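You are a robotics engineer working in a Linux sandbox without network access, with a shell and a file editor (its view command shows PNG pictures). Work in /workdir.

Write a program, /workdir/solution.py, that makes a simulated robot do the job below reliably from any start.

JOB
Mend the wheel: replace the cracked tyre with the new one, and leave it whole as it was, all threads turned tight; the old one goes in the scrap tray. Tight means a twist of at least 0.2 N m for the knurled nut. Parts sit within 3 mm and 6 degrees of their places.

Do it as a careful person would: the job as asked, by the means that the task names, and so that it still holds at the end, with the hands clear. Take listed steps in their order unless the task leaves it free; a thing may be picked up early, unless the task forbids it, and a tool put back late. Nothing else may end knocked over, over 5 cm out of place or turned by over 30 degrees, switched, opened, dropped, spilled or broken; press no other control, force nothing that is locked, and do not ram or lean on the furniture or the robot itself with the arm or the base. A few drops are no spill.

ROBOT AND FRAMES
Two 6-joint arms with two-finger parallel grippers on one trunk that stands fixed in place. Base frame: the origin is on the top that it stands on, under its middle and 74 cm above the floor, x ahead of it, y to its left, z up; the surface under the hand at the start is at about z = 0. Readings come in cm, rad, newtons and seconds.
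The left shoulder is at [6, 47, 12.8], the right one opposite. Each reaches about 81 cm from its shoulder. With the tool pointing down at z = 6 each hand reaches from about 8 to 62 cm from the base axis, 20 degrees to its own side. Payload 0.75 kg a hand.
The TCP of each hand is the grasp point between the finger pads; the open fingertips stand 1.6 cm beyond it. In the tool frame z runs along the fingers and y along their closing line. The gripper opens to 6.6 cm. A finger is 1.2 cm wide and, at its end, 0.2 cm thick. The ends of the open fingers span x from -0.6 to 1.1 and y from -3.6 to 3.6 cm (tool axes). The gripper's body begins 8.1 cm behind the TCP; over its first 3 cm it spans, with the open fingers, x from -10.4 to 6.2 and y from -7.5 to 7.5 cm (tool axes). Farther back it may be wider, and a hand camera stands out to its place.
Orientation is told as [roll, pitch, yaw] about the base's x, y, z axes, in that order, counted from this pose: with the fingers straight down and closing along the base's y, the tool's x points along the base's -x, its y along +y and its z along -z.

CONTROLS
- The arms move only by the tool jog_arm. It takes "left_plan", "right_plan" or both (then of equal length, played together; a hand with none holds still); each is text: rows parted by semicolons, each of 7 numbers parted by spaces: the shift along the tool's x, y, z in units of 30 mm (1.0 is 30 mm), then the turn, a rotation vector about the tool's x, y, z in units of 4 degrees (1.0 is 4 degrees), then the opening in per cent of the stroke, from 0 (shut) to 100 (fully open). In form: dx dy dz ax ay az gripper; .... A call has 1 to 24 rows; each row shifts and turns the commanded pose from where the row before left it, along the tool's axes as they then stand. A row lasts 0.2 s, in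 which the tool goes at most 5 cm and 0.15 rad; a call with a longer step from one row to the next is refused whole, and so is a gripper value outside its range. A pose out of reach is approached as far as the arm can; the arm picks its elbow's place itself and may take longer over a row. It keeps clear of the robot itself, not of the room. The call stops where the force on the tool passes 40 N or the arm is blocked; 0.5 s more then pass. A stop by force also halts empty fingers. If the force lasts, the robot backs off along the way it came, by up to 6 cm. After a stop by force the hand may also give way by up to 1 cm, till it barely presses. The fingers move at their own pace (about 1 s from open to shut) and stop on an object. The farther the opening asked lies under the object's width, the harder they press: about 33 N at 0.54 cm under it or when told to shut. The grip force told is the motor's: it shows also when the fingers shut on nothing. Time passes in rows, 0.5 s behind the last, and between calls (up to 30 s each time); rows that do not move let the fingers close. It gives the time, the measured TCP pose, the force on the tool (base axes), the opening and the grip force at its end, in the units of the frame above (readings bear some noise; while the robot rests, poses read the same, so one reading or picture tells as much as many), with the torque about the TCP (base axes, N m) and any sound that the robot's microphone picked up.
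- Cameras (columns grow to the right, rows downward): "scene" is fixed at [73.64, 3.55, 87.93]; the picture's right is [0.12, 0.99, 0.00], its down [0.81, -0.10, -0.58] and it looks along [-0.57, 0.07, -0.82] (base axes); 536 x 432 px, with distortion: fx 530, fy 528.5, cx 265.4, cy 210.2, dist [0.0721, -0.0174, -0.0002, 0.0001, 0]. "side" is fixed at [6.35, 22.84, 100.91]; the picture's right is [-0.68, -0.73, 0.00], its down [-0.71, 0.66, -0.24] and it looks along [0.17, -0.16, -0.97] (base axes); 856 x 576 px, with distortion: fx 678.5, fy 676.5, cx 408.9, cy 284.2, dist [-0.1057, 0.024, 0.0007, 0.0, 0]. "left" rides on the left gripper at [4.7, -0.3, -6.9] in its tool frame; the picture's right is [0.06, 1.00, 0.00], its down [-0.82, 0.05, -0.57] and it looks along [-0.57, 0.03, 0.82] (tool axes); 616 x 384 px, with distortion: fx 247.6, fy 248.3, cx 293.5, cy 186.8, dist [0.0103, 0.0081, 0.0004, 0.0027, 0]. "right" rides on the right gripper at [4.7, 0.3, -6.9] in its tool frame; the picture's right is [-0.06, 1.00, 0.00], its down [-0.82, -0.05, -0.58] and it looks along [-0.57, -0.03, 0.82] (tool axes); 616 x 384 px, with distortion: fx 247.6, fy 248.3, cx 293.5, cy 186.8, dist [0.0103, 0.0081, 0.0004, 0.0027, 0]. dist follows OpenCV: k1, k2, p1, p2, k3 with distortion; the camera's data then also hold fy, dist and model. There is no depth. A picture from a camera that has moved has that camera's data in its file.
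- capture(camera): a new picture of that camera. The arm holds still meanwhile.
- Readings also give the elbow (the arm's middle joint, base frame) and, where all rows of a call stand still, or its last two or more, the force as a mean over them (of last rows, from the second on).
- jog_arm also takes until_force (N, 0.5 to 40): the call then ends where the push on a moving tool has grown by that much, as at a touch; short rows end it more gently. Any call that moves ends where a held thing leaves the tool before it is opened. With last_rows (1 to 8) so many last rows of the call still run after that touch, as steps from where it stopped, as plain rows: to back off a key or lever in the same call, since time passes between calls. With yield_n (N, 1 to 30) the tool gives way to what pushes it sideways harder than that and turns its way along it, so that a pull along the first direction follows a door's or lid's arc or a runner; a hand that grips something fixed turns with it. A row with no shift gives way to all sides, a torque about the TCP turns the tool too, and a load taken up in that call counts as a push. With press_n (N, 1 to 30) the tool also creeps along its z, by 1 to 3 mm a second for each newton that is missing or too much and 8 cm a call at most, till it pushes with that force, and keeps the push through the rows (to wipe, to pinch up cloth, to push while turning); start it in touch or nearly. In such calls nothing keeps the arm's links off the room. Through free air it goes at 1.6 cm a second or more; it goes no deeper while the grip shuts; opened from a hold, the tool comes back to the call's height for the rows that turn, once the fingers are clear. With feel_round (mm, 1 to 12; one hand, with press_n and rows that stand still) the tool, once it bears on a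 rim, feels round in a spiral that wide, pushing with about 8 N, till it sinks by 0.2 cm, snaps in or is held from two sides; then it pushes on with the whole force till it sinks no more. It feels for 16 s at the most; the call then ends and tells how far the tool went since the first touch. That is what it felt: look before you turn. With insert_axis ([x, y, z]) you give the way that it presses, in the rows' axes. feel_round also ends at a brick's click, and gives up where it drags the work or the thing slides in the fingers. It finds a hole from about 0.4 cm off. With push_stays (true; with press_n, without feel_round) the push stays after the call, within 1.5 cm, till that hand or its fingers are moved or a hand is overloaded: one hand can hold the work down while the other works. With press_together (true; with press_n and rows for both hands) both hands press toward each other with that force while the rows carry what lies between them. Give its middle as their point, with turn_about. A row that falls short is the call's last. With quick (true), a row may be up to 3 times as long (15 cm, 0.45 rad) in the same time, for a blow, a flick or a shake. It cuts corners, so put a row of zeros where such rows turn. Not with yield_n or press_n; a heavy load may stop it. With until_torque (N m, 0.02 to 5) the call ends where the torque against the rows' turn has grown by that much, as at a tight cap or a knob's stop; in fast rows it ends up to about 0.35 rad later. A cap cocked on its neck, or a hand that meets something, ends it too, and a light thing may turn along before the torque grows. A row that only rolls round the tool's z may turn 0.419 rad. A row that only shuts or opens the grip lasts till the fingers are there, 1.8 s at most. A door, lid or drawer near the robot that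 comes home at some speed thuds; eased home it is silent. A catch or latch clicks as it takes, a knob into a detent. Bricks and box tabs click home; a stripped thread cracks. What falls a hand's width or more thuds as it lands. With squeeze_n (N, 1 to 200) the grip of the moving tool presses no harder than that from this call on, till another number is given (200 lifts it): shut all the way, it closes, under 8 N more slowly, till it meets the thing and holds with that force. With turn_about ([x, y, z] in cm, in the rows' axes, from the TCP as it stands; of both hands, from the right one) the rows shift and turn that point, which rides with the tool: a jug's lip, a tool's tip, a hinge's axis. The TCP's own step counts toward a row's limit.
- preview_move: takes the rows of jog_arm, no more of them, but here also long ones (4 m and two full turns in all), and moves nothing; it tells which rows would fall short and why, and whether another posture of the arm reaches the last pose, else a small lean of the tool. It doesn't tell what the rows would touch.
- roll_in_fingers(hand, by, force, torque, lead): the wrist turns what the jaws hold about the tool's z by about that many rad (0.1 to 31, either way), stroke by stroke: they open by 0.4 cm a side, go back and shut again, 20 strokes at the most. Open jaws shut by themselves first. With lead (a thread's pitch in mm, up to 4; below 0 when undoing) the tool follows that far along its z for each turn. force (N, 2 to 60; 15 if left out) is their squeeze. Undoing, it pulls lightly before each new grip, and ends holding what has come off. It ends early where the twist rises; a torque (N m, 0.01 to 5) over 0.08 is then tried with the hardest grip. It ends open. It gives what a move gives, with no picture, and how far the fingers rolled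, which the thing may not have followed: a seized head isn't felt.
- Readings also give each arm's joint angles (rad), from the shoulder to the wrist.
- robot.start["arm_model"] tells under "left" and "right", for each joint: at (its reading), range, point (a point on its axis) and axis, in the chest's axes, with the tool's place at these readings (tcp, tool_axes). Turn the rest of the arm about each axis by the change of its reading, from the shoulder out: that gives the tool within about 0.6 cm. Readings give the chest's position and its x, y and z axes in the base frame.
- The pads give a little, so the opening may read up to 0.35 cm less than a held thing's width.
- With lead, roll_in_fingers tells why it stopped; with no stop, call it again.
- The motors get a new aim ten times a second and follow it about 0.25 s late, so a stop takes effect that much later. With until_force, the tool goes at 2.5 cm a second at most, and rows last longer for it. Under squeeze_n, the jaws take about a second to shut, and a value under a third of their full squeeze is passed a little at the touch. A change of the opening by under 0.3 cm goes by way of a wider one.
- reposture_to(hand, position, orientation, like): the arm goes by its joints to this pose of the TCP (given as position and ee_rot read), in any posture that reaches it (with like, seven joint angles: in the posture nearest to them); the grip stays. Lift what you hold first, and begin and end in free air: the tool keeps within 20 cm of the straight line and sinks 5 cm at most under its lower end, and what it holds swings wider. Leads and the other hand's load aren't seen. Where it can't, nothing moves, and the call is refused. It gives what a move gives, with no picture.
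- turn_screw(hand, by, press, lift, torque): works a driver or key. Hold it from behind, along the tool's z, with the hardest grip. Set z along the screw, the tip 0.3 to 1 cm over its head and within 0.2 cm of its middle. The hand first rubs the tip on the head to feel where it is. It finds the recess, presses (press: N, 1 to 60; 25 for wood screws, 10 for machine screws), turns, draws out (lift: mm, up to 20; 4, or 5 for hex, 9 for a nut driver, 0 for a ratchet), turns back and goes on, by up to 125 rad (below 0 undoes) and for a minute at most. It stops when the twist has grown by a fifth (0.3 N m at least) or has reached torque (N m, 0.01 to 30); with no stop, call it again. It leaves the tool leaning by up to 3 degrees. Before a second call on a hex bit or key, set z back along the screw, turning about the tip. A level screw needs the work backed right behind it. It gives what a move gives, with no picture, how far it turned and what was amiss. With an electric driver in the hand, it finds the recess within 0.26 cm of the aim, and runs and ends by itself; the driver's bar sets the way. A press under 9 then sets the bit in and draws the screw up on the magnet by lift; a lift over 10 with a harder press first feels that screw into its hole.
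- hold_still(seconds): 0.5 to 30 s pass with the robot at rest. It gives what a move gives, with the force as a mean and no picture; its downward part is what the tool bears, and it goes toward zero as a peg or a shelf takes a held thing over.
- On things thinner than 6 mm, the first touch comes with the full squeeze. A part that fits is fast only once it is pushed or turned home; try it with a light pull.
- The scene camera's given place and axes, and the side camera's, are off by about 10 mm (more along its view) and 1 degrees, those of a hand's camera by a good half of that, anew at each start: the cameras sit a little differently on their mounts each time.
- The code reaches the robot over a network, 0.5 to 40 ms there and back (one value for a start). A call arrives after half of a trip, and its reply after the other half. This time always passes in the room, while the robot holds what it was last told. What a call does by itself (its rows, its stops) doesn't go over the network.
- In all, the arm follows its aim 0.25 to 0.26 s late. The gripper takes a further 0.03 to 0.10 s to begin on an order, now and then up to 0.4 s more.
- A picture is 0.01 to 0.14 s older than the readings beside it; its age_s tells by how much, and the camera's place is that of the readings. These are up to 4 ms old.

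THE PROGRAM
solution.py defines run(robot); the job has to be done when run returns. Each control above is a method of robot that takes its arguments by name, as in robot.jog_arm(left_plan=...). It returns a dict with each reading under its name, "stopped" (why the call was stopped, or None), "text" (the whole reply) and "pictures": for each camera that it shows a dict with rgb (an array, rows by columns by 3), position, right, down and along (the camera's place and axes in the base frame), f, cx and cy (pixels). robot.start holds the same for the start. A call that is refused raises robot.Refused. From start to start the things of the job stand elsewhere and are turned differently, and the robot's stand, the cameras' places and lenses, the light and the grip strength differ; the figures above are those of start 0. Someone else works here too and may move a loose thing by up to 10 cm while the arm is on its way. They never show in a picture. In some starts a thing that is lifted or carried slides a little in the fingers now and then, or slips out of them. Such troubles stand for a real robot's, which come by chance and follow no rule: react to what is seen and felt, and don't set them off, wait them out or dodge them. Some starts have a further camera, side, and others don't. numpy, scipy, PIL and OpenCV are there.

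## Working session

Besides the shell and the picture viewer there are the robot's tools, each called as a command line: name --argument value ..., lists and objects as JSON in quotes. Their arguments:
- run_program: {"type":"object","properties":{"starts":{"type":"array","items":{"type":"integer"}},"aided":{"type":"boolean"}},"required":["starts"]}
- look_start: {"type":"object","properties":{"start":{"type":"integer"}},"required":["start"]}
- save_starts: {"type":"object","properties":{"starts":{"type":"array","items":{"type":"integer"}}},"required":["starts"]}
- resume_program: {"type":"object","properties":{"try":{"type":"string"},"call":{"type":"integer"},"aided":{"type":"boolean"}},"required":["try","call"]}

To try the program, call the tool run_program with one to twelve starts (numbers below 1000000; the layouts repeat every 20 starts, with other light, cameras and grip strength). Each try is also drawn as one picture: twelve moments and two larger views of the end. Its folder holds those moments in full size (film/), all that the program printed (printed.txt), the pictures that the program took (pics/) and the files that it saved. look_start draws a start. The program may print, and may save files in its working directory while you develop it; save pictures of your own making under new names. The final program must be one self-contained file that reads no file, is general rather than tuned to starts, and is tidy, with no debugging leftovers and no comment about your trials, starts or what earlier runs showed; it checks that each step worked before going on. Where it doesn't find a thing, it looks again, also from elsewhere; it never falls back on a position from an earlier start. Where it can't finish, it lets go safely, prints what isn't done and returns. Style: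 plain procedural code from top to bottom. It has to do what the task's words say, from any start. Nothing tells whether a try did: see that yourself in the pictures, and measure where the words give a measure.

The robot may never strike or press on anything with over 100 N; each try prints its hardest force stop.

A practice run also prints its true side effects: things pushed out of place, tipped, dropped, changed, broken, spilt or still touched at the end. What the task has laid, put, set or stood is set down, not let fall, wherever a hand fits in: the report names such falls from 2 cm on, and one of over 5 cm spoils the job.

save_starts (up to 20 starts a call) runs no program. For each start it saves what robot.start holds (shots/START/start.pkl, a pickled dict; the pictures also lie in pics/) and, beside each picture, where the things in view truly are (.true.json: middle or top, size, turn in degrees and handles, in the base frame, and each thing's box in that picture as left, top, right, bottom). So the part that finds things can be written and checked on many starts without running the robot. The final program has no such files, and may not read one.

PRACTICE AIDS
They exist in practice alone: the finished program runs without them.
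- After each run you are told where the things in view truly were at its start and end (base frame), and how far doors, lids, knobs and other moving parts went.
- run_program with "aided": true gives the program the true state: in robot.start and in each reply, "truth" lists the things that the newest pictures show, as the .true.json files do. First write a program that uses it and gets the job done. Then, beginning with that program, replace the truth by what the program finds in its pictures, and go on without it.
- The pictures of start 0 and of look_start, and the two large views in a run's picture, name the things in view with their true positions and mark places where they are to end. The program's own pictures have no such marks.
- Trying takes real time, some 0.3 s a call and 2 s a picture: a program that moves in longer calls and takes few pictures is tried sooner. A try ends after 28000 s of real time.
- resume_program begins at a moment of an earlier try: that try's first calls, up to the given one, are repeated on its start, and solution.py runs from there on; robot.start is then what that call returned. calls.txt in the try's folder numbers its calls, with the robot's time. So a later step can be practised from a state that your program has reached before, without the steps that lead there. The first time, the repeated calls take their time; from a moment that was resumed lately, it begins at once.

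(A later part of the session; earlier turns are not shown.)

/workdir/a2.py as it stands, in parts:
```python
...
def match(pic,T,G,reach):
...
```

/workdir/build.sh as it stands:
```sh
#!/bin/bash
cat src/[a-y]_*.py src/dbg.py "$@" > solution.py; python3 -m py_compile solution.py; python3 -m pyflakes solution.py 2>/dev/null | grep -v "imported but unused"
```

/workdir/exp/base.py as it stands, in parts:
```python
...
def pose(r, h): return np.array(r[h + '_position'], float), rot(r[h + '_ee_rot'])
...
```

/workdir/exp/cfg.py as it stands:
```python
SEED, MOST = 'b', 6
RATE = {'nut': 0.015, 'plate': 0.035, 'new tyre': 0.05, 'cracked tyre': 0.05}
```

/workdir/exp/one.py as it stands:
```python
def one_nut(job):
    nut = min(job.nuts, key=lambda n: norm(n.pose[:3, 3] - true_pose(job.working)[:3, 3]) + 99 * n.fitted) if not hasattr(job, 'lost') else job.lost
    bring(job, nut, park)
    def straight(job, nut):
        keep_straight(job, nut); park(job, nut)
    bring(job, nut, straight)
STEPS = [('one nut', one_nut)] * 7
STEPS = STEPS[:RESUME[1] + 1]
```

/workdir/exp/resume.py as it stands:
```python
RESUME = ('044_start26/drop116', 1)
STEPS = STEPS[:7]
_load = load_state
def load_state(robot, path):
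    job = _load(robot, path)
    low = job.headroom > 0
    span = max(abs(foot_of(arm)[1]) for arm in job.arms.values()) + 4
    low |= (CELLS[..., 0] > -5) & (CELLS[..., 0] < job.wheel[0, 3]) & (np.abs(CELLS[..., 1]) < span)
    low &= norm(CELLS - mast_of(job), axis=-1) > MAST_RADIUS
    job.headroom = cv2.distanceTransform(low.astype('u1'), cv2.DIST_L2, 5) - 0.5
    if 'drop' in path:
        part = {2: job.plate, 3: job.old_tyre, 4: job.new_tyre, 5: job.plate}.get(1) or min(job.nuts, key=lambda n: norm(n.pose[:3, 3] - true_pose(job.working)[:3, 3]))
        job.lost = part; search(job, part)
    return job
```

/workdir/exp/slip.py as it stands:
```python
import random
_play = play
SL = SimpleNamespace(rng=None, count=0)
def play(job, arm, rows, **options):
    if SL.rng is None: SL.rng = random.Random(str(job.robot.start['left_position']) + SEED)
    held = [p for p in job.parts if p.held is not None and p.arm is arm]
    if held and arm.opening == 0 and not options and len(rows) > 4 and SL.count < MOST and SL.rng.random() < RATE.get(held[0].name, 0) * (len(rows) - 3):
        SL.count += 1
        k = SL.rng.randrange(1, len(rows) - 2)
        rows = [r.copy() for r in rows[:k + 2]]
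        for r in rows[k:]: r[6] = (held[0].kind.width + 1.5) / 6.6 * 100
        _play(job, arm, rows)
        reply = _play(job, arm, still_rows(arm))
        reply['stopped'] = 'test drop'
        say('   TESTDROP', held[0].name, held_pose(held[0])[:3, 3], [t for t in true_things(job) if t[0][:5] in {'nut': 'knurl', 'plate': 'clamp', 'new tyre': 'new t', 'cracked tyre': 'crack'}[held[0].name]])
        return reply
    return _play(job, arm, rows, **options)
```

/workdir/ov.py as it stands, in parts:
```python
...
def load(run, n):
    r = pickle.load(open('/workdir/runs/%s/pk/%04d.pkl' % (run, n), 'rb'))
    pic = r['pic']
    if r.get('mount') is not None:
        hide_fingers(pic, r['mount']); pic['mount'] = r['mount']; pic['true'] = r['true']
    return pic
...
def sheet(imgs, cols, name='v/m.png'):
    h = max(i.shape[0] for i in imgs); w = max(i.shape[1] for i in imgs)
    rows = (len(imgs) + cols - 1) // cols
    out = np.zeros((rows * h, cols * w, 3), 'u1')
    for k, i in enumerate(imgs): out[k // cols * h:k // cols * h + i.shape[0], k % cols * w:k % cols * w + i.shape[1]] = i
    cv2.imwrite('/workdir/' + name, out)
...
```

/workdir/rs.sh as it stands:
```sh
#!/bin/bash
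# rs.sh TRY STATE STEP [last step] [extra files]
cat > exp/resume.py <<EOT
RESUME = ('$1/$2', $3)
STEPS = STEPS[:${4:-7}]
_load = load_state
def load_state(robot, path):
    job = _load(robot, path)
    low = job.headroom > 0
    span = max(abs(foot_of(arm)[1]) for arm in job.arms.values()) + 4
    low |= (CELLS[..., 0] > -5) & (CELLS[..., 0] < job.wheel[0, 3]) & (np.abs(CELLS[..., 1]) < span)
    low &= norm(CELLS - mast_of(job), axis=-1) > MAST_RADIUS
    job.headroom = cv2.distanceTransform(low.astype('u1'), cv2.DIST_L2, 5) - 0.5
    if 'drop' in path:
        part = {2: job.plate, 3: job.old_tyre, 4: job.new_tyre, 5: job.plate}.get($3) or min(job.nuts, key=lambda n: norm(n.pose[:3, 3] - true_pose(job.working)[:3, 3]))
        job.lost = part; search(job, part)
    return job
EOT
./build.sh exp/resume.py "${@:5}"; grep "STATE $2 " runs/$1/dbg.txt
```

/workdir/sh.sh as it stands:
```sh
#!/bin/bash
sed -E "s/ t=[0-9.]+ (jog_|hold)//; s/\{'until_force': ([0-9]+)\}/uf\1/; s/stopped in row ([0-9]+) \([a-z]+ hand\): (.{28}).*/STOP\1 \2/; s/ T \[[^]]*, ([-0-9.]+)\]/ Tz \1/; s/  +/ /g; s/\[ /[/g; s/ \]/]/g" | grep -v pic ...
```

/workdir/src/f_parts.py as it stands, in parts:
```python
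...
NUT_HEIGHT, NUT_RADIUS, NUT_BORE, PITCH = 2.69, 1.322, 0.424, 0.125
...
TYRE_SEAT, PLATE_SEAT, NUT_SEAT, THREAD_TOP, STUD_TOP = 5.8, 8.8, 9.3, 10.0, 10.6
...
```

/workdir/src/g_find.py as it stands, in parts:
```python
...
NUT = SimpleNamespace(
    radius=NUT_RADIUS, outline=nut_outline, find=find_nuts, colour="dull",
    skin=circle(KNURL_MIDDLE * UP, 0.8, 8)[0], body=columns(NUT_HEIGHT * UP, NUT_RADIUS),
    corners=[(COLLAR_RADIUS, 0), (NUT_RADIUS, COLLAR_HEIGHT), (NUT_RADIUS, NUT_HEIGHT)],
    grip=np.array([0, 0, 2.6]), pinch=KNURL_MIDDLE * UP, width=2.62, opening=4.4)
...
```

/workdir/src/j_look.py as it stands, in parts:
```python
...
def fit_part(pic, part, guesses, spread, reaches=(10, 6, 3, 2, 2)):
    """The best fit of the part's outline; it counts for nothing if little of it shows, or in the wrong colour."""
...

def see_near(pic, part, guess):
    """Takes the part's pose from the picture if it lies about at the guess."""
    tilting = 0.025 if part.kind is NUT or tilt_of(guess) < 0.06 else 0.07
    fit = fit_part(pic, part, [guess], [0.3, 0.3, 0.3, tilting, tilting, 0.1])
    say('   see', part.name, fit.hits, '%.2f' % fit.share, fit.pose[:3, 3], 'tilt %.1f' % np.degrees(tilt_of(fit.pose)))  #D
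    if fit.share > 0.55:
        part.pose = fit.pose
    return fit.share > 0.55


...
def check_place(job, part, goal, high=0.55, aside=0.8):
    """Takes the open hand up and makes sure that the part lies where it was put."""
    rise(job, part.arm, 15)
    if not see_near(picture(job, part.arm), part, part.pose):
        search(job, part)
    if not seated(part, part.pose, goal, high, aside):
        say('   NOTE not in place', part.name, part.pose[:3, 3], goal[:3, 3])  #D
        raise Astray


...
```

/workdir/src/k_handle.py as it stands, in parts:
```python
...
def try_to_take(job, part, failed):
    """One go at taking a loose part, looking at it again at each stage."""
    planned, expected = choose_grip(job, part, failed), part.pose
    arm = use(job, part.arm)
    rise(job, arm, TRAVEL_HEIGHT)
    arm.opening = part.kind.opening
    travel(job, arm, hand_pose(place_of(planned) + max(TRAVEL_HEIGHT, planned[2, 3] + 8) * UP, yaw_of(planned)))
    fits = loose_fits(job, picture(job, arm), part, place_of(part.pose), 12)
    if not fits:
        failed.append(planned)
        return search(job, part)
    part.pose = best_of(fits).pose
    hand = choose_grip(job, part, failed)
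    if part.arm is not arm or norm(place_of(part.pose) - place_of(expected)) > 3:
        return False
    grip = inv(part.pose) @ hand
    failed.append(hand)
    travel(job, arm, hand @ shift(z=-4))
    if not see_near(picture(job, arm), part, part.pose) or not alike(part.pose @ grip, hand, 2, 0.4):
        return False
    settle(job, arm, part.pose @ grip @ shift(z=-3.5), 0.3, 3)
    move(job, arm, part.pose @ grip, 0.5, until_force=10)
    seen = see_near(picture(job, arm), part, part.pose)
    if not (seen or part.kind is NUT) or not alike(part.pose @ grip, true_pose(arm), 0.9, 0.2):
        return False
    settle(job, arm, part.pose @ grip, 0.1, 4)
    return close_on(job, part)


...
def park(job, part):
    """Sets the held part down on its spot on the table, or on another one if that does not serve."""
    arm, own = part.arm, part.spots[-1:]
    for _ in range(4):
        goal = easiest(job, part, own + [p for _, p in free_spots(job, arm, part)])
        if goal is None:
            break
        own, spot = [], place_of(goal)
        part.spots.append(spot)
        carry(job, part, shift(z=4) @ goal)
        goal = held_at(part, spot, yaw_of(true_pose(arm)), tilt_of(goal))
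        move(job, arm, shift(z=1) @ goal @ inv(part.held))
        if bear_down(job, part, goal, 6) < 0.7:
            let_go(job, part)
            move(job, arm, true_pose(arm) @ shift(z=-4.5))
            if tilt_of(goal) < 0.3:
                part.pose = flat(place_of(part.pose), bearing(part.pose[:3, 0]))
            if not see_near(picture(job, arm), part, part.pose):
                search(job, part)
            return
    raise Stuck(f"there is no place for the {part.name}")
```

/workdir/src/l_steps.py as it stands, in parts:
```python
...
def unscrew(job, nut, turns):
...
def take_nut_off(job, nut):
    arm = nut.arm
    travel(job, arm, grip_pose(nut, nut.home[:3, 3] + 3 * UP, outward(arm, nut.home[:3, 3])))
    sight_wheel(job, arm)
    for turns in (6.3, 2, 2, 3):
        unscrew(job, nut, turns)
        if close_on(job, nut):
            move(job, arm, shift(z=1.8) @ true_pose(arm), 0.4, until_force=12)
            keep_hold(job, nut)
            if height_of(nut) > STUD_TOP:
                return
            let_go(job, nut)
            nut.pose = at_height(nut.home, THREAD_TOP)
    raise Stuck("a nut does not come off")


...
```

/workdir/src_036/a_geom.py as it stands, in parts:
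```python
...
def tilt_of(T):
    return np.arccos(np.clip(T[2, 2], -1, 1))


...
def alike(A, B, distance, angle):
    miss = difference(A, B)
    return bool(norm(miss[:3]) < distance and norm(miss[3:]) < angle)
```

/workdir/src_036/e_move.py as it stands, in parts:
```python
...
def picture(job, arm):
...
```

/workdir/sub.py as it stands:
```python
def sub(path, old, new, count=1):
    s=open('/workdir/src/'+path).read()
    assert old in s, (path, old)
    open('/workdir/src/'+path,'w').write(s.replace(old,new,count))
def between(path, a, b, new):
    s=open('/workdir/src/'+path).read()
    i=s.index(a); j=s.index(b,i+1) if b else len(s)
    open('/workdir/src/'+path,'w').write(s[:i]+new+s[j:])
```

resume_program --try "044_start31" --call 69 --aided true

```text
start 31: the program ran to its end; ended at 337 s after 156 calls; force stops 0; side effects: none; picture: runs/049_start31/film.png
truly, at the start (base frame, cm): new tyre middle [14.1, -28.4, 1.5], turned -77.0 degrees; clamp plate middle [16.5, -4.5, 9.9], turned -90.0 degrees; knurled nut middle [20.5, -4.5, 10.7], turned -90.0 degrees; knurled nut middle [14.5, -1.0, 10.7], turned -90.0 degrees; knurled nut middle [14.5, -8.0, 10.7], turned -90.0 degrees; cracked tyre middle [16.5, -4.5, 7.3], turned -90.0 degrees; scrap top [19.0, 23.5, 0.4], turned -90.0 degrees; leaflet middle [42.3, 0.5, 13.3], turned -95.0 degrees; scrap tray middle [19.0, 23.5, 1.5], turned -90.0 degrees
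truly, at the end (base frame, cm): new tyre middle [14.1, -28.4, 1.5], turned -77.0 degrees; clamp plate middle [16.5, -4.5, 9.9], turned -90.0 degrees; knurled nut middle [20.5, -4.5, 10.7], turned -90.0 degrees; knurled nut middle [35.8, 41.3, 1.4], turned -151.0 degrees; knurled nut middle [14.5, -8.0, 10.7], turned -90.0 degrees; cracked tyre middle [16.5, -4.5, 7.3], turned -90.0 degrees; scrap top [19.0, 23.3, 0.4], turned -90.0 degrees; scrap tray middle [19.0, 23.3, 1.5], turned -90.0 degrees; leaflet middle [42.3, 0.5, 13.3], turned -95.0 degrees
The wheel is mended.
```

```bash
cd /workdir && cat > q.sh <<'EOF'
#!/bin/bash
# short story of a run
grep -E "found|grip |SEARCH|ASTRAY|STUCK|NOTE|TESTDROP|Traceback|Error|leant|stopped in|held|=====" runs/$1/dbg.txt | sed -E "s/\[\('.*//" | ./sh.sh ${2:-140}
EOF
chmod +x q.sh; ./q.sh 049_start31
```

```text
 SEARCH nut 
 found nut 104 0.85 [21.26 14.97 1.56] tilt 89.8
===== one nut
 grip left [20.34 15.98 2.47] yaw -126 lean 35 -58.3
 found nut 106 0.95 [21.28 14.93 1.7] tilt 90.4
 grip left [20.36 15.95 2.6] yaw -127 lean 35 -58.6
 held nut 38 0.57 [-0. -0.01 -0.08 -2.33 -0.01 -0.42] tilt 92.7
 held nut 39 0.58 [0. -0.01 -0.1 -2.29 8.57 -0.51] tilt 92.6
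 held nut 53 0.79 [-0.01 -0.01 0.02 -0.11 -0.02 -0.13] tilt 92.8
 grip left [31.44 38.54 2.39] yaw 75 lean 35 -5.1
 found nut 107 0.86 [32. 40.82 1.45] tilt 90.0
 grip left [31.39 38.48 2.36] yaw 75 lean 35 -5.0
 held nut 44 0.71 [-0.12 -0.04 -0.08 1.41 -2.75 1.4] tilt 57.6
 NOTE askew nut 57.632958759602914
#123 l [32.22 41.16 6.78] yaw -12.8 lean [-38. 11.2] F [-0.7 0.4 -0.7] Tz 0.02 gap 0.0 22.9 heard: thud | STOP7 the held thing left the tool
 ASTRAY nut 
 SEARCH nut 
 found nut 105 1.00 [39.74 41.37 2.7] tilt 179.6
 grip left [39.4 41.11 2.07] yaw 39 lean 45 -50.3
 found nut 89 1.00 [39.6 41.3 2.67] tilt 179.7
 grip left [39.35 40.97 2.05] yaw 53 lean 45 -50.7
 held nut 54 0.71 [-0.03 0.02 0.03 -0.57 -0.19 0.36] tilt 135.7
 NOTE askew nut 135.7155503369708
 held nut 59 0.77 [0.01 0. -0.03 -0.12 0.54 0.] tilt 135.2
 SEARCH nut 
 found nut 90 0.83 [32.39 41.63 1.53] tilt 90.0
 ASTRAY nut 
 SEARCH nut 
 found nut 86 0.82 [32.51 41.66 1.45] tilt 90.3
 grip left [31.97 39.3 2.35] yaw 77 lean 35 -5.1
 found nut 108 0.87 [32.38 41.54 1.48] tilt 90.2
 grip left [31.83 39.18 2.38] yaw 77 lean 35 -5.1
 held nut 44 0.70 [-0.04 0.03 -0.01 1.29 -1.72 1.27] tilt 56.8
 NOTE askew nut 56.82222547122811
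 held nut 58 0.98 [0.04 0.06 0.07 -1.62 2.05 -1.64] tilt 54.7
 ASTRAY nut 
 SEARCH nut 
 found nut 90 1.00 [32.01 41.18 -0.02] tilt 0.4
 grip left [32. 41.17 2.58] yaw -15 lean 0 23.9
 found nut 89 1.00 [32.02 41.14 0.05] tilt 0.4
 grip left [32.01 41.12 2.65] yaw -15 lean 0 23.9
 held nut 60 0.94 [0. -0.08 -0.04 0.45 0.27 -0.01] tilt 0.4
 held nut 64 0.98 [-0. 0.01 0. -0.29 0.05 0.] tilt 0.4
```

```bash
cd /workdir && ./rs.sh 044_start26 drop116 1 7 exp/one.py
```

```text
STATE drop116 after call 116
```

resume_program --try "044_start26" --call 116 --aided true

```text
start 26: the program ran to its end; ended at 364 s after 100 calls; force stops 0; side effects: none; picture: runs/050_start26/film.png
truly, at the start (base frame, cm): new tyre middle [25.6, -27.2, 1.5], turned -141.0 degrees; clamp plate middle [26.5, -4.5, 9.9], turned -90.0 degrees; knurled nut middle [30.5, -4.5, 10.7], turned -90.0 degrees; knurled nut middle [24.5, -1.0, 10.7], turned -90.0 degrees; knurled nut middle [24.5, -8.0, 10.7], turned -90.0 degrees; cracked tyre middle [26.5, -4.5, 7.3], turned -90.0 degrees; scrap top [29.0, 23.5, 0.4], turned -90.0 degrees; scrap tray middle [29.0, 23.5, 1.5], turned -90.0 degrees; leaflet middle [56.0, -10.0, 13.3], turned -87.0 degrees
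truly, at the end (base frame, cm): new tyre middle [25.6, -27.2, 1.5], turned -141.0 degrees; clamp plate middle [26.5, -4.5, 9.9], turned -90.0 degrees; knurled nut middle [17.2, -4.3, 1.2], turned -170.0 degrees; knurled nut middle [47.1, 29.4, 1.4], turned 132.0 degrees; knurled nut middle [24.5, -8.0, 10.7], turned -90.0 degrees; cracked tyre middle [26.6, -4.6, 7.3], turned -90.0 degrees; scrap top [29.0, 23.5, 0.4], turned -90.0 degrees; scrap tray middle [29.0, 23.5, 1.5], turned -90.0 degrees; leaflet middle [56.0, -10.0, 13.3], turned -87.0 degrees
Stopped: the nut could not be picked up. Not done: one nut.
```

```bash
cd /workdir && ./q.sh 050_start26
```

```text
 SEARCH nut 
 found nut 107 0.86 [20.18 -6.3 0.85] tilt 72.5
===== one nut
 grip right [19.6 -5.15 2.2] yaw 25 lean 20 -86.4
 found nut 116 0.95 [20.2 -6.26 0.92] tilt 72.5
 grip right [19.63 -5.11 2.28] yaw 25 lean 20 -46.7
 grip right [19.63 -5.11 2.28] yaw 25 lean 20 -52.7
 found nut 112 0.92 [20.15 -6.24 0.92] tilt 72.6
 grip right [19.59 -5.08 2.27] yaw 25 lean 20 -52.8
 grip right [19.59 -5.08 2.27] yaw 25 lean 20 -58.8
 found nut 115 0.94 [20.22 -6.22 0.96] tilt 73.7
 grip right [19.64 -5.07 2.29] yaw 26 lean 20 -59.1
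 grip right [19.64 -5.07 2.29] yaw 26 lean 20 -65.1
 found nut 110 0.90 [20.21 -6.23 0.9] tilt 73.7
 grip right [19.07 -3.84 2.25] yaw 115 lean 20 -90.2
#148 r [18.3 -2.87 5.12] yaw 114.9 lean [7.6 -16.6] F [-1. -3.5 -0.8] Tz 0.02 gap 4.38 0.0 uf10 STOP4 the force on the tool change
 grip right [19.48 -5.24 2.1] yaw 24 lean 35 -111.0
 found nut 114 0.93 [20.19 -6.23 0.88] tilt 73.9
 grip right [19.07 -3.82 2.22] yaw 115 lean 20 -95.8
#161 r [18.01 -3.1 4.23] yaw 115.8 lean [7.9 -16.4] F [-0.3 -4.4 -1.2] Tz 0.02 gap 4.42 0.1 uf10 STOP7 the force on the tool change
 grip right [19.48 -5.23 2.09] yaw 24 lean 35 -111.8
 found nut 111 0.91 [20.2 -6.22 0.95] tilt 72.4
 grip right [19.63 -5.07 2.3] yaw 25 lean 20 -64.6
 grip right [19.63 -5.07 2.3] yaw 25 lean 20 -70.6
 found nut 114 0.93 [20.23 -6.25 0.96] tilt 72.4
 grip right [19.65 -5.1 2.31] yaw 25 lean 20 -70.5
 grip right [19.65 -5.1 2.31] yaw 25 lean 20 -76.5
 found nut 112 0.92 [20.16 -6.22 0.99] tilt 73.4
 grip right [19.6 -5.06 2.33] yaw 25 lean 20 -76.9
 grip right [19.6 -5.06 2.33] yaw 25 lean 20 -82.9
 found nut 111 0.93 [20.16 -6.23 1.01] tilt 72.3
 grip right [19.59 -5.09 2.37] yaw 25 lean 20 -82.3
 grip right [19.59 -5.09 2.37] yaw 25 lean 20 -88.3
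 found nut 113 0.93 [20.19 -6.25 0.95] tilt 73.0
 grip right [19.62 -5.09 2.29] yaw 25 lean 20 -88.9
 grip right [19.62 -5.09 2.29] yaw 25 lean 20 -94.9
 found nut 113 0.93 [20.22 -6.24 0.97] tilt 73.9
 grip right [19.64 -5.09 2.29] yaw 26 lean 20 -95.2
 grip right [19.13 -5.33 2.08] yaw -154 lean 20 -98.5
 found nut 83 0.68 [20.24 -6.16 0.7] tilt 72.5
 grip right [19.16 -3.76 2.09] yaw 114 lean 20 -109.9
#210 r [18.25 -2.89 4.2] yaw 115.2 lean [8.8 -18.8] F [-0.1 -4. -1.] Tz 0.01 gap 4.42 0.1 uf10 STOP7 the force on the tool change
STUCK the nut could not be picked up 
```

```bash
cd /workdir && sed -n '/===== one nut/,+22p' runs/050_start26/dbg.txt | cut -c1-150; python3 - <<'EOF'
from ov import *
import re
L=open('runs/050_start26/dbg.txt').read().split('\n')
ns=[int(re.match(r'#(\d+)',a)[1]) for a,b in zip(L,L[1:]) if 'picture' in a and 'see nut' in b][:2]
ns=[int(re.match(r'#(\d+)',a)[1]) for a in L if 'picture' in a][1:4]
ims=[]
for n in ns:
    pic=load('050_start26',n); ims.append(cv2.resize(pic['rgb'][...,::-1],None,fx=1.2,fy=1.2))
sheet(ims,2)
EOF
```

```text
===== one nut
   grip right [19.6  -5.15  2.2 ] yaw 25 lean 20 -86.4
#121 t=234.2 jog_ r [19.44 -5.18 16.17] yaw 25.9 lean [ 0.1 -0.2] F [-1.6 -5.6 -1.8] T [0.08, -0.08, 0.03] gap 4.4 0.0  
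#122 picture right
     cand 116 0.95 [20.2  -6.26  0.92] tilt 72.5
   found nut 116 0.95 [20.2  -6.26  0.92] tilt 72.5
   grip right [19.63 -5.11  2.28] yaw 25 lean 20 -46.7
#123 t=235.8 jog_ r [18.44 -5.6  15.74] yaw 25.0 lean [17.5  8.1] F [1.1 6.  0.4] T [-0.11, 0.07, -0.03] gap 4.4 0.1  
#124 t=237.6 jog_ r [18.66 -5.68  6.09] yaw 25.3 lean [18.2  8.5] F [ 0.7 -0.3  2.2] T [-0.13, 0.03, -0.06] gap 4.4 0.0  
#125 picture right
   see nut 51 0.51 [20.24 -6.34  0.71] tilt 73.2
   grip right [19.63 -5.11  2.28] yaw 25 lean 20 -52.7
#126 t=239.6 jog_ r [18.46 -5.79 16.05] yaw 25.2 lean [17.9  8.3] F [ 1.   0.9 -2.7] T [0.1, -0.02, 0.0] gap 4.4 0.0  
#127 t=241.3 jog_ r [19.57 -5.03 15.95] yaw 25.6 lean [-0.   0.3] F [-0.8 -4.8 -1.9] T [0.09, -0.11, 0.0] gap 4.4 0.0  
#128 picture right
     cand 112 0.92 [20.15 -6.24  0.92] tilt 72.6
   found nut 112 0.92 [20.15 -6.24  0.92] tilt 72.6
   grip right [19.59 -5.08  2.27] yaw 25 lean 20 -52.8
#129 t=243.2 jog_ r [18.31 -5.62 16.08] yaw 25.1 lean [17.5  8.4] F [ 0.6  5.2 -0.4] T [0.03, 0.03, 0.05] gap 4.4 0.1  
#130 t=244.9 jog_ r [18.46 -5.59  6.21] yaw 24.7 lean [18.  8.] F [ 0.9 -0.3  1.9] T [-0.1, 0.04, -0.04] gap 4.4 0.1  
#131 picture right
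   see nut 51 0.51 [20.29 -6.34  0.69] tilt 73.5
   grip right [19.59 -5.08  2.27] yaw 25 lean 20 -58.8
```

View /workdir/v/m.png

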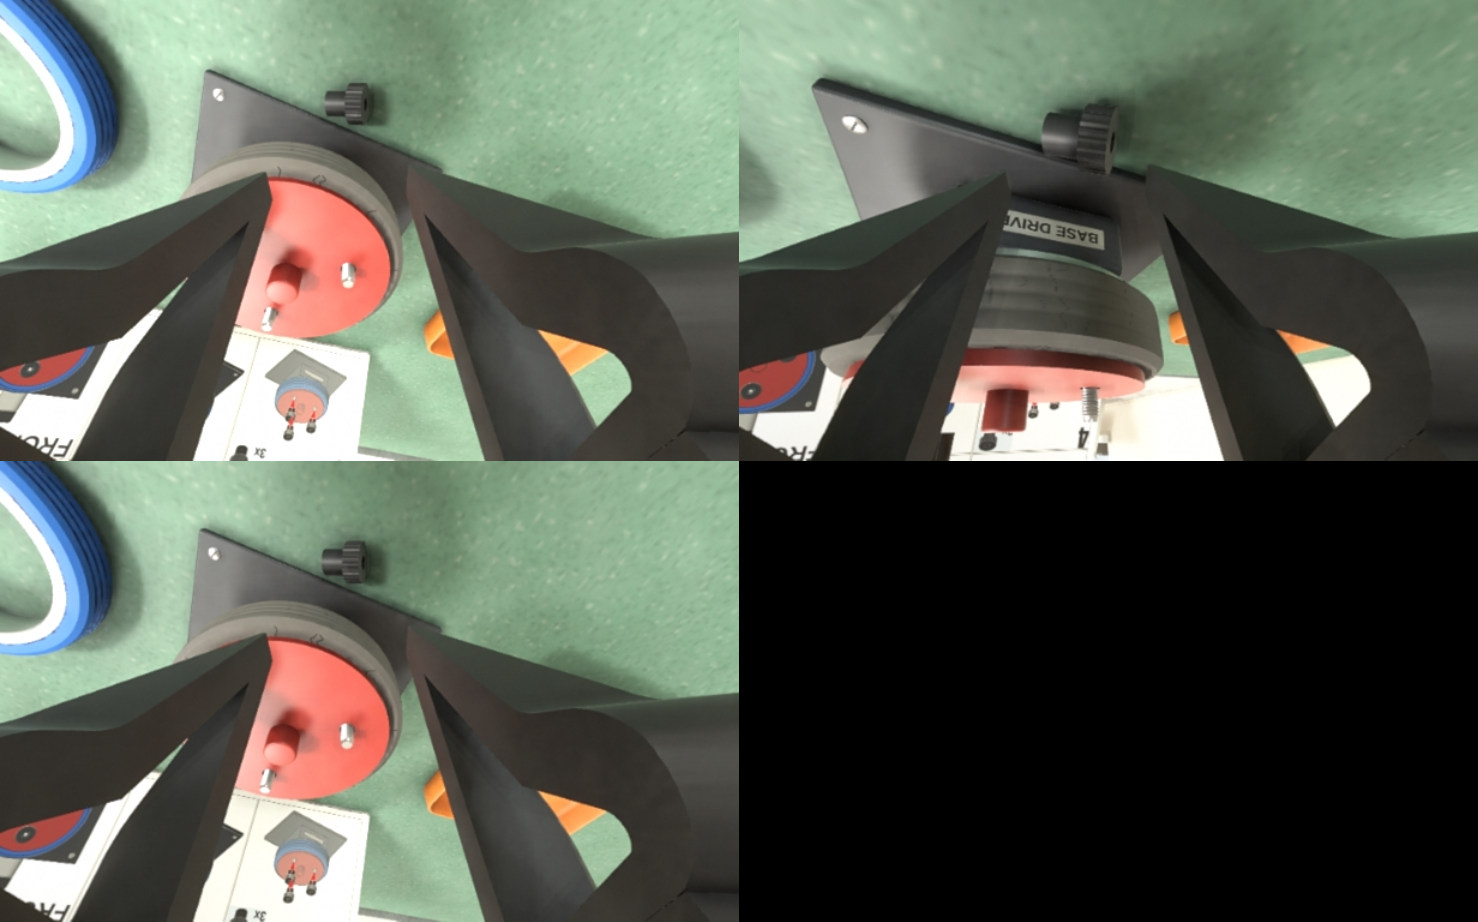

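```bash
cd /workdir && python3 - <<'EOF'
from sub import *
sub('j_look.py','def see_near(pic, part, guess):\n    """Takes the part\'s pose from the picture if it lies about at the guess."""\n    tilting = 0.025 if part.kind is NUT or tilt_of(guess) < 0.06 else 0.07\n    fit = fit_part(pic, part, [guess], ',
 'def see_near(job, part, least=0.55):\n    """Takes the part\'s pose from a new picture if that much of its outline shows about where it is thought to be."""\n    tilting = 0.025 if part.kind is NUT or tilt_of(part.pose) < 0.06 else 0.07\n    fit = fit_part(picture(job, part.arm), part, [part.pose], ')
sub('j_look.py','''    if fit.share > 0.55:
        part.pose = fit.pose
    return fit.share > 0.55
''','''    if fit.share > least:
        part.pose = fit.pose
    return fit.share > least
''')
sub('j_look.py','see_near(picture(job, part.arm), part, part.pose)','see_near(job, part)')
sub('k_handle.py','if not see_near(picture(job, arm), part, part.pose) or not alike(','if not see_near(job, part, 0.4 if part.kind is NUT else 0.55) or not alike(')
sub('k_handle.py','seen = see_near(picture(job, arm), part, part.pose)','seen = see_near(job, part)')
sub('k_handle.py','if not see_near(picture(job, arm), part, part.pose):','if not see_near(job, part):')
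EOF
grep -n "see_near" src/*.py; ./rs.sh 044_start26 drop116 1 7 exp/one.py
```

```text
src/j_look.py:66:def see_near(job, part, least=0.55):
src/j_look.py:216:    if not see_near(job, part):
src/k_handle.py:114:    if not see_near(job, part, 0.4 if part.kind is NUT else 0.55) or not alike(part.pose @ grip, hand, 2, 0.4):
src/k_handle.py:118:    seen = see_near(job, part)
src/k_handle.py:233:            if not see_near(job, part):
STATE drop116 after call 116
```

resume_program --try "044_start26" --call 116 --aided true

```text
start 26: the program ran to its end; ended at 334 s after 88 calls; force stops 0; side effects: none; picture: runs/051_start26/film.png
truly, at the start (base frame, cm): new tyre middle [25.6, -27.2, 1.5], turned -141.0 degrees; clamp plate middle [26.5, -4.5, 9.9], turned -90.0 degrees; knurled nut middle [30.5, -4.5, 10.7], turned -90.0 degrees; knurled nut middle [24.5, -1.0, 10.7], turned -90.0 degrees; knurled nut middle [24.5, -8.0, 10.7], turned -90.0 degrees; cracked tyre middle [26.5, -4.5, 7.3], turned -90.0 degrees; scrap top [29.0, 23.5, 0.4], turned -90.0 degrees; scrap tray middle [29.0, 23.5, 1.5], turned -90.0 degrees; leaflet middle [56.0, -10.0, 13.3], turned -87.0 degrees
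truly, at the end (base frame, cm): new tyre middle [25.6, -27.2, 1.5], turned -141.0 degrees; clamp plate middle [26.5, -4.5, 9.9], turned -90.0 degrees; knurled nut middle [10.5, -17.2, 1.4], turned -15.0 degrees; knurled nut middle [47.1, 29.4, 1.4], turned 132.0 degrees; knurled nut middle [24.5, -8.0, 10.7], turned -90.0 degrees; cracked tyre middle [26.5, -4.5, 7.3], turned -90.0 degrees; scrap top [29.0, 23.5, 0.4], turned -90.0 degrees; scrap tray middle [29.0, 23.5, 1.5], turned -90.0 degrees; leaflet middle [56.0, -10.0, 13.3], turned -87.0 degrees
The wheel is mended.
```

```bash
cd /workdir && ./q.sh 051_start26
```

```text
 SEARCH nut 
 found nut 109 0.87 [20.21 -6.29 0.86] tilt 72.7
===== one nut
 grip right [19.64 -5.14 2.21] yaw 26 lean 20 -86.0
 found nut 114 0.92 [20.2 -6.26 0.91] tilt 73.1
 grip right [19.63 -5.11 2.25] yaw 25 lean 20 -47.0
 held nut 0 0.00 [0. 0. 0. -0. -0. 0.] tilt 73.9
 held nut 8 0.12 [-0.27 0.09 0.85 -0.76 -7.93 1.71] tilt 72.4
 held nut 8 0.13 [-0.03 -0.04 0. 0.78 0.37 0.68] tilt 74.7
 held nut 31 0.55 [-0.32 0.08 -0.25 3.39 -21.48 -3.71] tilt 76.8
 grip right [10.66 -17.86 2.22] yaw -0 lean 35 -4.9
 found nut 121 0.98 [12.96 -17.84 1.29] tilt 89.5
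 grip right [10.53 -17.82 2.22] yaw -0 lean 35 -4.7
 held nut 46 0.81 [0.04 0. -0.08 0.09 0.34 0.09] tilt 53.6
 NOTE askew nut 53.57658437474848
 held nut 58 1.00 [0. 0. 0.02 0.01 0.3 0.01] tilt 53.3
 ASTRAY nut 
 SEARCH nut 
 found nut 89 1.00 [12.93 -17.85 -0.19] tilt 0.0
 grip right [12.93 -17.85 2.41] yaw 76 lean 0 23.9
 found nut 90 1.00 [12.93 -17.87 -0.18] tilt 0.2
 grip right [12.93 -17.88 2.42] yaw 76 lean 0 23.9
 held nut 67 1.00 [-0.02 0. 0.05 0.48 0.72 0.] tilt 0.9
 held nut 67 1.00 [-0.02 -0.01 0.02 0.09 0.02 -0.] tilt 0.9
```

```bash
cd /workdir && ./rs.sh 044_start38 drop136 1 2
```

```text
STATE drop136 after call 136
```

resume_program --try "044_start38" --call 136 --aided true

```text
start 38: the program ran to its end; ended at 581 s after 143 calls; force stops 1, the hardest at 57 N; side effects: none; picture: runs/052_start38/film.png
truly, at the start (base frame, cm): new tyre middle [23.1, -27.5, 1.5], turned -74.0 degrees; clamp plate middle [31.5, 0.5, 9.9], turned -90.0 degrees; knurled nut middle [35.5, 0.5, 10.7], turned -90.0 degrees; knurled nut middle [29.5, 4.0, 10.7], turned -90.0 degrees; knurled nut middle [29.5, -3.0, 10.7], turned -90.0 degrees; cracked tyre middle [31.5, 0.5, 7.3], turned -90.0 degrees; scrap top [34.0, 28.5, 0.4], turned -90.0 degrees; scrap tray middle [34.0, 28.5, 1.5], turned -90.0 degrees; leaflet middle [60.7, -7.6, 13.3], turned -99.0 degrees
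truly, at the end (base frame, cm): new tyre middle [23.1, -27.5, 1.5], turned -74.0 degrees; clamp plate middle [31.5, 0.5, 9.9], turned -90.0 degrees; knurled nut middle [50.8, 38.7, 1.4], turned 146.0 degrees; knurled nut middle [49.0, 31.7, 1.4], turned 137.0 degrees; knurled nut middle [18.0, -13.5, 1.2], turned 43.0 degrees; cracked tyre middle [31.5, 0.5, 7.3], turned -90.0 degrees; scrap top [34.0, 28.5, 0.4], turned -90.0 degrees; scrap tray middle [34.0, 28.5, 1.5], turned -90.0 degrees; leaflet middle [60.7, -7.6, 13.3], turned -99.0 degrees
The wheel is mended.
```

```bash
cd /workdir && ./q.sh 052_start38 | head -30; ./rs.sh 044_start36 drop483 6 7
```

```text
 SEARCH nut 
 found nut 85 0.96 [34.5 1.87 10.05] tilt 0.2
===== take the nuts off
#167 l [34.37 3.87 12.57] yaw -74.9 lean [-2.4 4.3] F [-2.7 2.1 0.8] Tz -0.01 gap 1.66 1.4 {'squeeze_n': 12} STOP9 the force on the tool pas
 ASTRAY nut 
 SEARCH nut 
 found nut 95 0.97 [34.49 1.94 9.99] tilt 1.4
 held nut 46 0.75 [0.06 -0.01 -0.3 -2.28 -4.27 0.] tilt 3.6
 held nut 42 0.78 [-0.04 0. -0.11 -0.25 -2.21 0.05] tilt 5.7
 held nut 51 0.89 [0.08 -0. -0.03 0.07 1.23 -0.02] tilt 4.5
 SEARCH nut 
 found nut 64 0.71 [50.17 39.83 0.2] tilt 0.2
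 found nut 80 0.78 [50.05 39.77 0.1] tilt 0.7
 held nut 64 0.96 [0.06 -0.03 -0.07 -0.3 1.29 0.] tilt 1.2
 held nut 64 0.96 [-0.01 0. 0.01 -0.02 0.05 0.] tilt 1.3
 held nut 56 0.88 [0.08 -0.04 -0.15 0.57 -0.26 -0.01] tilt 1.1
STATE drop483 after call 483
```

resume_program --try "044_start36" --call 483 --aided true

```text
start 36: the program ran to its end; ended at 1185 s after 335 calls; force stops 0; side effects: none; picture: runs/053_start36/film.png
truly, at the start (base frame, cm): new tyre middle [10.8, -16.6, 1.5], turned 90.0 degrees; clamp plate middle [21.5, 0.5, 9.9], turned -90.0 degrees; knurled nut middle [25.5, 0.5, 10.7], turned -90.0 degrees; knurled nut middle [19.5, 4.0, 10.7], turned -90.0 degrees; knurled nut middle [19.5, -3.0, 10.7], turned -90.0 degrees; cracked tyre middle [21.5, 0.5, 7.3], turned -90.0 degrees; scrap top [24.0, 28.5, 0.4], turned -90.0 degrees; leaflet middle [48.8, -8.5, 13.3], turned -102.0 degrees; scrap tray middle [24.0, 28.5, 1.5], turned -90.0 degrees
truly, at the end (base frame, cm): new tyre middle [21.4, 0.6, 7.3], turned 59.0 degrees; clamp plate middle [21.4, 0.6, 9.9], turned -90.0 degrees; knurled nut middle [25.5, 0.5, 10.7], turned -166.0 degrees; knurled nut middle [19.5, 4.0, 10.7], turned 54.0 degrees; knurled nut middle [19.5, -3.0, 10.7], turned -171.0 degrees; cracked tyre middle [23.4, 28.4, 1.9], turned -106.0 degrees; scrap top [23.6, 28.5, 0.4], turned -89.0 degrees; scrap tray middle [23.6, 28.5, 1.5], turned -89.0 degrees; leaflet middle [48.8, -8.5, 13.3], turned -102.0 degrees
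The wheel is mended.
```

```bash
cd /workdir && ./q.sh 053_start36 | head -40; ./rs.sh 035_start7 drop468 5 6
```

```text
 SEARCH nut 
 found nut 119 0.98 [37.27 29.04 0.94] tilt 72.6
===== fit and tighten the nuts
 grip left [36.53 30.63 2.48] yaw -65 lean 0 -26.0
 found nut 108 0.91 [37.31 29.05 1.] tilt 72.4
 grip left [36.56 30.63 2.55] yaw -65 lean 0 -25.8
 held nut 55 0.80 [-0.05 -0.09 0.03 0.06 -0.5 0.12] tilt 73.0
 NOTE askew nut 73.04380017574799
 held nut 62 0.90 [-0. 0.02 0. -0.22 -0.04 -0.49] tilt 73.1
 ASTRAY nut 
 SEARCH nut 
 found nut 107 0.86 [40.08 28.87 0.85] tilt 72.5
 grip left [40.75 31.26 2.35] yaw -106 lean 45 4.8
 found nut 117 0.98 [40.2 28.85 1.04] tilt 73.9
 grip left [40.87 31.25 2.49] yaw -105 lean 45 4.6
 held nut 6 0.11 [-0.02 0.02 0.06 0.2 -0.01 0.08] tilt 29.0
 held nut 17 0.29 [-0.53 -0.02 -0.49 -0.79 -19.49 -0.43] tilt 48.4
 NOTE askew nut 28.942870192405195
 held nut 36 0.69 [0.01 -0.09 0.02 0.32 -0.74 0.12] tilt 29.7
 ASTRAY nut 
 SEARCH nut 
 found nut 88 0.99 [39.9 28.8 0.] tilt 0.4
 grip left [39.91 28.78 2.6] yaw -30 lean 0 23.9
 found nut 87 0.99 [39.92 28.83 0.04] tilt 0.3
 grip left [39.93 28.81 2.64] yaw -30 lean 0 23.9
 held nut 64 0.96 [-0. -0.05 0.05 0.25 0.17 -0.] tilt 0.3
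 held nut 61 0.91 [-0. -0.01 0. 0.17 -0.08 0.] tilt 0.5
 held nut 59 0.86 [0.06 -0.01 -0.01 0.17 1.24 0.01] tilt 1.4
#622 l [24.91 -1.43 11.95] yaw 83.3 lean [0.1 -0.1] F [1.4 -3.8 2.9] Tz -0.1 gap 2.54 32.4 {'squeeze_n': 200, 'until_torque': 0.15} STOP3 th
 grip left [-4.02 18.96 2.54] yaw -107 lean 1 18.8
 found nut 90 1.00 [-3.9 18.97 -0.12] tilt 0.5
 grip left [-3.9 18.99 2.48] yaw -107 lean 0 18.7
 held nut 59 0.91 [-0.06 0.01 -0.03 -0.43 0.12 -0.] tilt 0.4
 held nut 62 0.93 [-0.01 -0.01 0.01 0.16 -0.07 0.] tilt 0.3
 held nut 59 0.86 [0.06 -0.01 -0.01 0.33 1.23 -0.] tilt 1.1
#700 l [18.86 2.25 12.02] yaw 131.4 lean [-0.1 -0.5] F [-0.6 1. 0.1] Tz -0.01 gap 2.55 32.4 {'squeeze_n': 200, 'until_torque': 0.15} STOP15 
 grip right [24.19 -16.91 2.5] yaw -54 lean 0 20.9
 found nut 86 0.97 [24.09 -16.87 -0.07] tilt 0.2
 grip right [24.08 -16.86 2.53] yaw -54 lean 0 20.9
 held nut 63 0.95 [-0. -0.06 -0.02 -0.82 -0.08 -0.] tilt 1.0
STATE drop468 after call 468
```

resume_program --try "035_start7" --call 468 --aided true

```text
start 7: the program ran to its end; ended at 825 s after 66 calls; force stops 0; side effects: none; picture: runs/054_start7/film.png
truly, at the start (base frame, cm): new tyre middle [23.5, -26.5, 1.5], turned 144.0 degrees; clamp plate middle [26.5, 5.5, 9.9], turned -90.0 degrees; knurled nut middle [30.5, 5.5, 10.7], turned -90.0 degrees; knurled nut middle [24.5, 9.0, 10.7], turned -90.0 degrees; knurled nut middle [24.5, 2.0, 10.7], turned -90.0 degrees; cracked tyre middle [26.5, 5.5, 7.3], turned -90.0 degrees; scrap top [29.0, 33.5, 0.4], turned -90.0 degrees; scrap tray middle [29.0, 33.5, 1.5], turned -90.0 degrees; leaflet middle [53.3, 6.0, 13.3], turned -86.0 degrees
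truly, at the end (base frame, cm): new tyre middle [26.5, 5.6, 7.3], turned 146.0 degrees; clamp plate middle [26.5, 5.4, 9.9], turned -90.0 degrees; knurled nut middle [45.3, 49.2, 1.4], turned 153.0 degrees; knurled nut middle [37.2, 49.7, 1.4], turned 150.0 degrees; knurled nut middle [38.0, -32.4, 1.4], turned 40.0 degrees; cracked tyre middle [29.6, 33.7, 1.9], turned 180.0 degrees; scrap top [29.0, 33.7, 0.4], turned -90.0 degrees; scrap tray middle [29.0, 33.7, 1.5], turned -90.0 degrees; leaflet middle [53.3, 6.0, 13.3], turned -86.0 degrees; induction plate middle [21.5, -80.0, 14.3], turned -90.0 degrees
The wheel is mended.
```

```bash
cd /workdir && ./q.sh 054_start7 | head -40
```

```text
 SEARCH plate 
 found plate 132 0.83 [13.65 10.29 4.94] tilt 49.8
===== fit the plate
 grip left [12.07 11.05 6.42] yaw -52 lean 50 22.9
 found plate 152 0.86 [13.61 10.39 4.9] tilt 49.7
 grip left [12.03 11.15 6.38] yaw -52 lean 50 22.9
 held plate 73 0.91 [-0.11 0.07 0.01 -0.1 -0.16 -0.14] tilt 0.0
 held plate 74 0.93 [0.01 0.01 -0. 0.02 0.06 -0.19] tilt 0.1
 held plate 68 0.85 [0.01 -0. -0.01 -0.22 0.71 0.05] tilt 0.8
```

```bash
cd /workdir; sed -n '/===== take the nuts/,/ASTRAY/p' runs/052_start38/dbg.txt | ./sh.sh 170 | head -50
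```

```text
===== take the nuts off
STATE off1 after call 142
#143 l [34.67 1.98 15.99] yaw -58.2 lean [-0.1 -0.] F [-4.3 9.1 -3.1] Tz 0.02 gap 4.43 0.0 
#144 l [34.56 1.99 14.61] yaw -58.3 lean [-0.2 0.3] F [5.9 -9.9 2.2] Tz 0.03 gap 4.43 0.0 
 wheel 74 0.55 [-0.04 0. 0.04 0.12 -0.26 -0.01]
#146 l [34.46 1.97 14.68] yaw 144.4 lean [-0.3 0.4] F [4. -5.1 0.4] Tz -0.02 gap 4.43 0.0 
#147 l [34.47 1.88 12.73] yaw 144.2 lean [0. 0.1] F [6.7 -9.5 2.1] Tz -0.03 gap 4.43 0.0 
#148 l [34.51 1.9 13.09] yaw 98.7 lean [0.4 -0.3] F [-2.1 2.4 -2.] Tz 0.01 gap 2.59 33.4 {'squeeze_n': 200} 
#149 l [34.48 1.7 13.31] yaw 144.5 lean [0.6 -0.8] F [2.5 -4.5 1.] Tz 0.02 gap 4.41 0.1 
#150 l [34.47 1.75 13.14] yaw 144.5 lean [0.5 -0.6] F [4. -7.2 2.3] Tz 0.03 gap 4.41 0.0 
#151 l [34.55 1.96 12.65] yaw 144.0 lean [0.1 -0.1] F [0. -0.1 1.1] Tz 0.03 gap 4.41 0.0 
#152 l [34.55 1.98 12.1] yaw 98.9 lean [-0.4 0.3] F [-1.6 2.2 -1.] Tz -0.01 gap 2.37 10.2 {'squeeze_n': 12} 
#153 l [34.64 1.95 12.21] yaw 144.9 lean [-0.4 0.2] F [0.7 -1.2 2.1] Tz 0.0 gap 4.38 0.0 
#154 l [34.68 1.92 12.23] yaw 144.9 lean [-0.2 0.1] F [-3. 3. -1.5] Tz -0.01 gap 4.38 0.1 
#155 l [34.68 2.04 12.31] yaw 144.9 lean [-0.1 0.4] F [6.6 -10.3 1.6] Tz 0.02 gap 4.38 0.1 
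#156 l [34.49 1.9 12.61] yaw 144.8 lean [0.1 0.1] F [7.3 -9. 1.9] Tz -0.01 gap 4.38 0.0 
#157 l [34.53 1.91 13.] yaw 99.1 lean [0.2 -0.3] F [1.8 -2. -0.3] Tz 0.04 gap 2.63 10.4 {'squeeze_n': 12} 
#158 l [34.45 1.86 12.95] yaw 144.3 lean [0.2 -0.3] F [1.1 -2.6 -0.2] Tz 0.0 gap 4.44 0.0 
#159 l [34.43 1.9 12.8] yaw 144.2 lean [0.1 -0.3] F [0.8 -0.8 -1.1] Tz -0.01 gap 4.44 0.0 
#160 l [34.59 1.94 13.26] yaw 98.8 lean [0.3 -0.5] F [-3. 3.9 -1.6] Tz -0.01 gap 2.53 9.5 {'squeeze_n': 12} 
#161 l [34.51 1.94 12.91] yaw 144.7 lean [0.1 -0.5] F [5. -8.4 2.5] Tz -0.02 gap 4.34 0.0 
#162 l [34.57 1.87 12.87] yaw 144.6 lean [0. -0.2] F [-6. 7.2 -3.] Tz 0.03 gap 4.34 0.1 
#163 l [34.55 1.84 12.7] yaw 98.7 lean [0.1 -0.] F [2.4 -1.1 3.6] Tz -0.01 gap 2.61 9.7 {'squeeze_n': 12} 
#164 l [34.6 1.85 12.55] yaw 144.8 lean [0. 0.] F [0.9 -0.3 -1.2] Tz 0.01 gap 4.43 0.2 
#165 l [34.58 1.84 12.83] yaw 98.8 lean [-0.1 -0.] F [-4.3 8. -1.4] Tz -0.03 gap 2.58 9.7 {'squeeze_n': 12} 
#166 l [34.56 1.87 12.57] yaw 144.6 lean [-0. -0.] F [-3.7 5.8 -1.9] Tz -0.01 gap 4.35 0.1 
#167 l [34.37 3.87 12.57] yaw -74.9 lean [-2.4 4.3] F [-2.7 2.1 0.8] Tz -0.01 gap 1.66 1.4 {'squeeze_n': 12} STOP9 the force on the tool passed
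 ASTRAY nut [('new tyre', [23.1, -27.5, 1.5], -74.0, 0), ('clamp pla', [31.5, 0.5, 9.9], -90.0, 0), ('knurled n', [35.5, 0.5, 11.4], 175.0, 0), ('knurled n', [29.5, 4.0, 
```

```bash
cd /workdir && python3 - <<'EOF'
from sub import *
sub('l_steps.py','''    for turns in (6.3, 2, 2, 3):
        unscrew(job, nut, turns)
''','''    engaged = THREAD_TOP - np.clip(nut.pose[2, 3], NUT_SEAT, THREAD_TOP)
    for turns in (engaged / PITCH + 0.7, 2, 2, 3):
        unscrew(job, nut, turns)
''')
EOF
sed -i "s/^SEED, MOST = 'b', 6/SEED, MOST = 'c', 4/" exp/cfg.py; ./build.sh exp/cfg.py exp/slip.py; rm -rf src_055; cp -r src src_055; rm -rf runs/0[0-2]*/pk runs/0[0-2]*/pics
```

```text
(no output)
```

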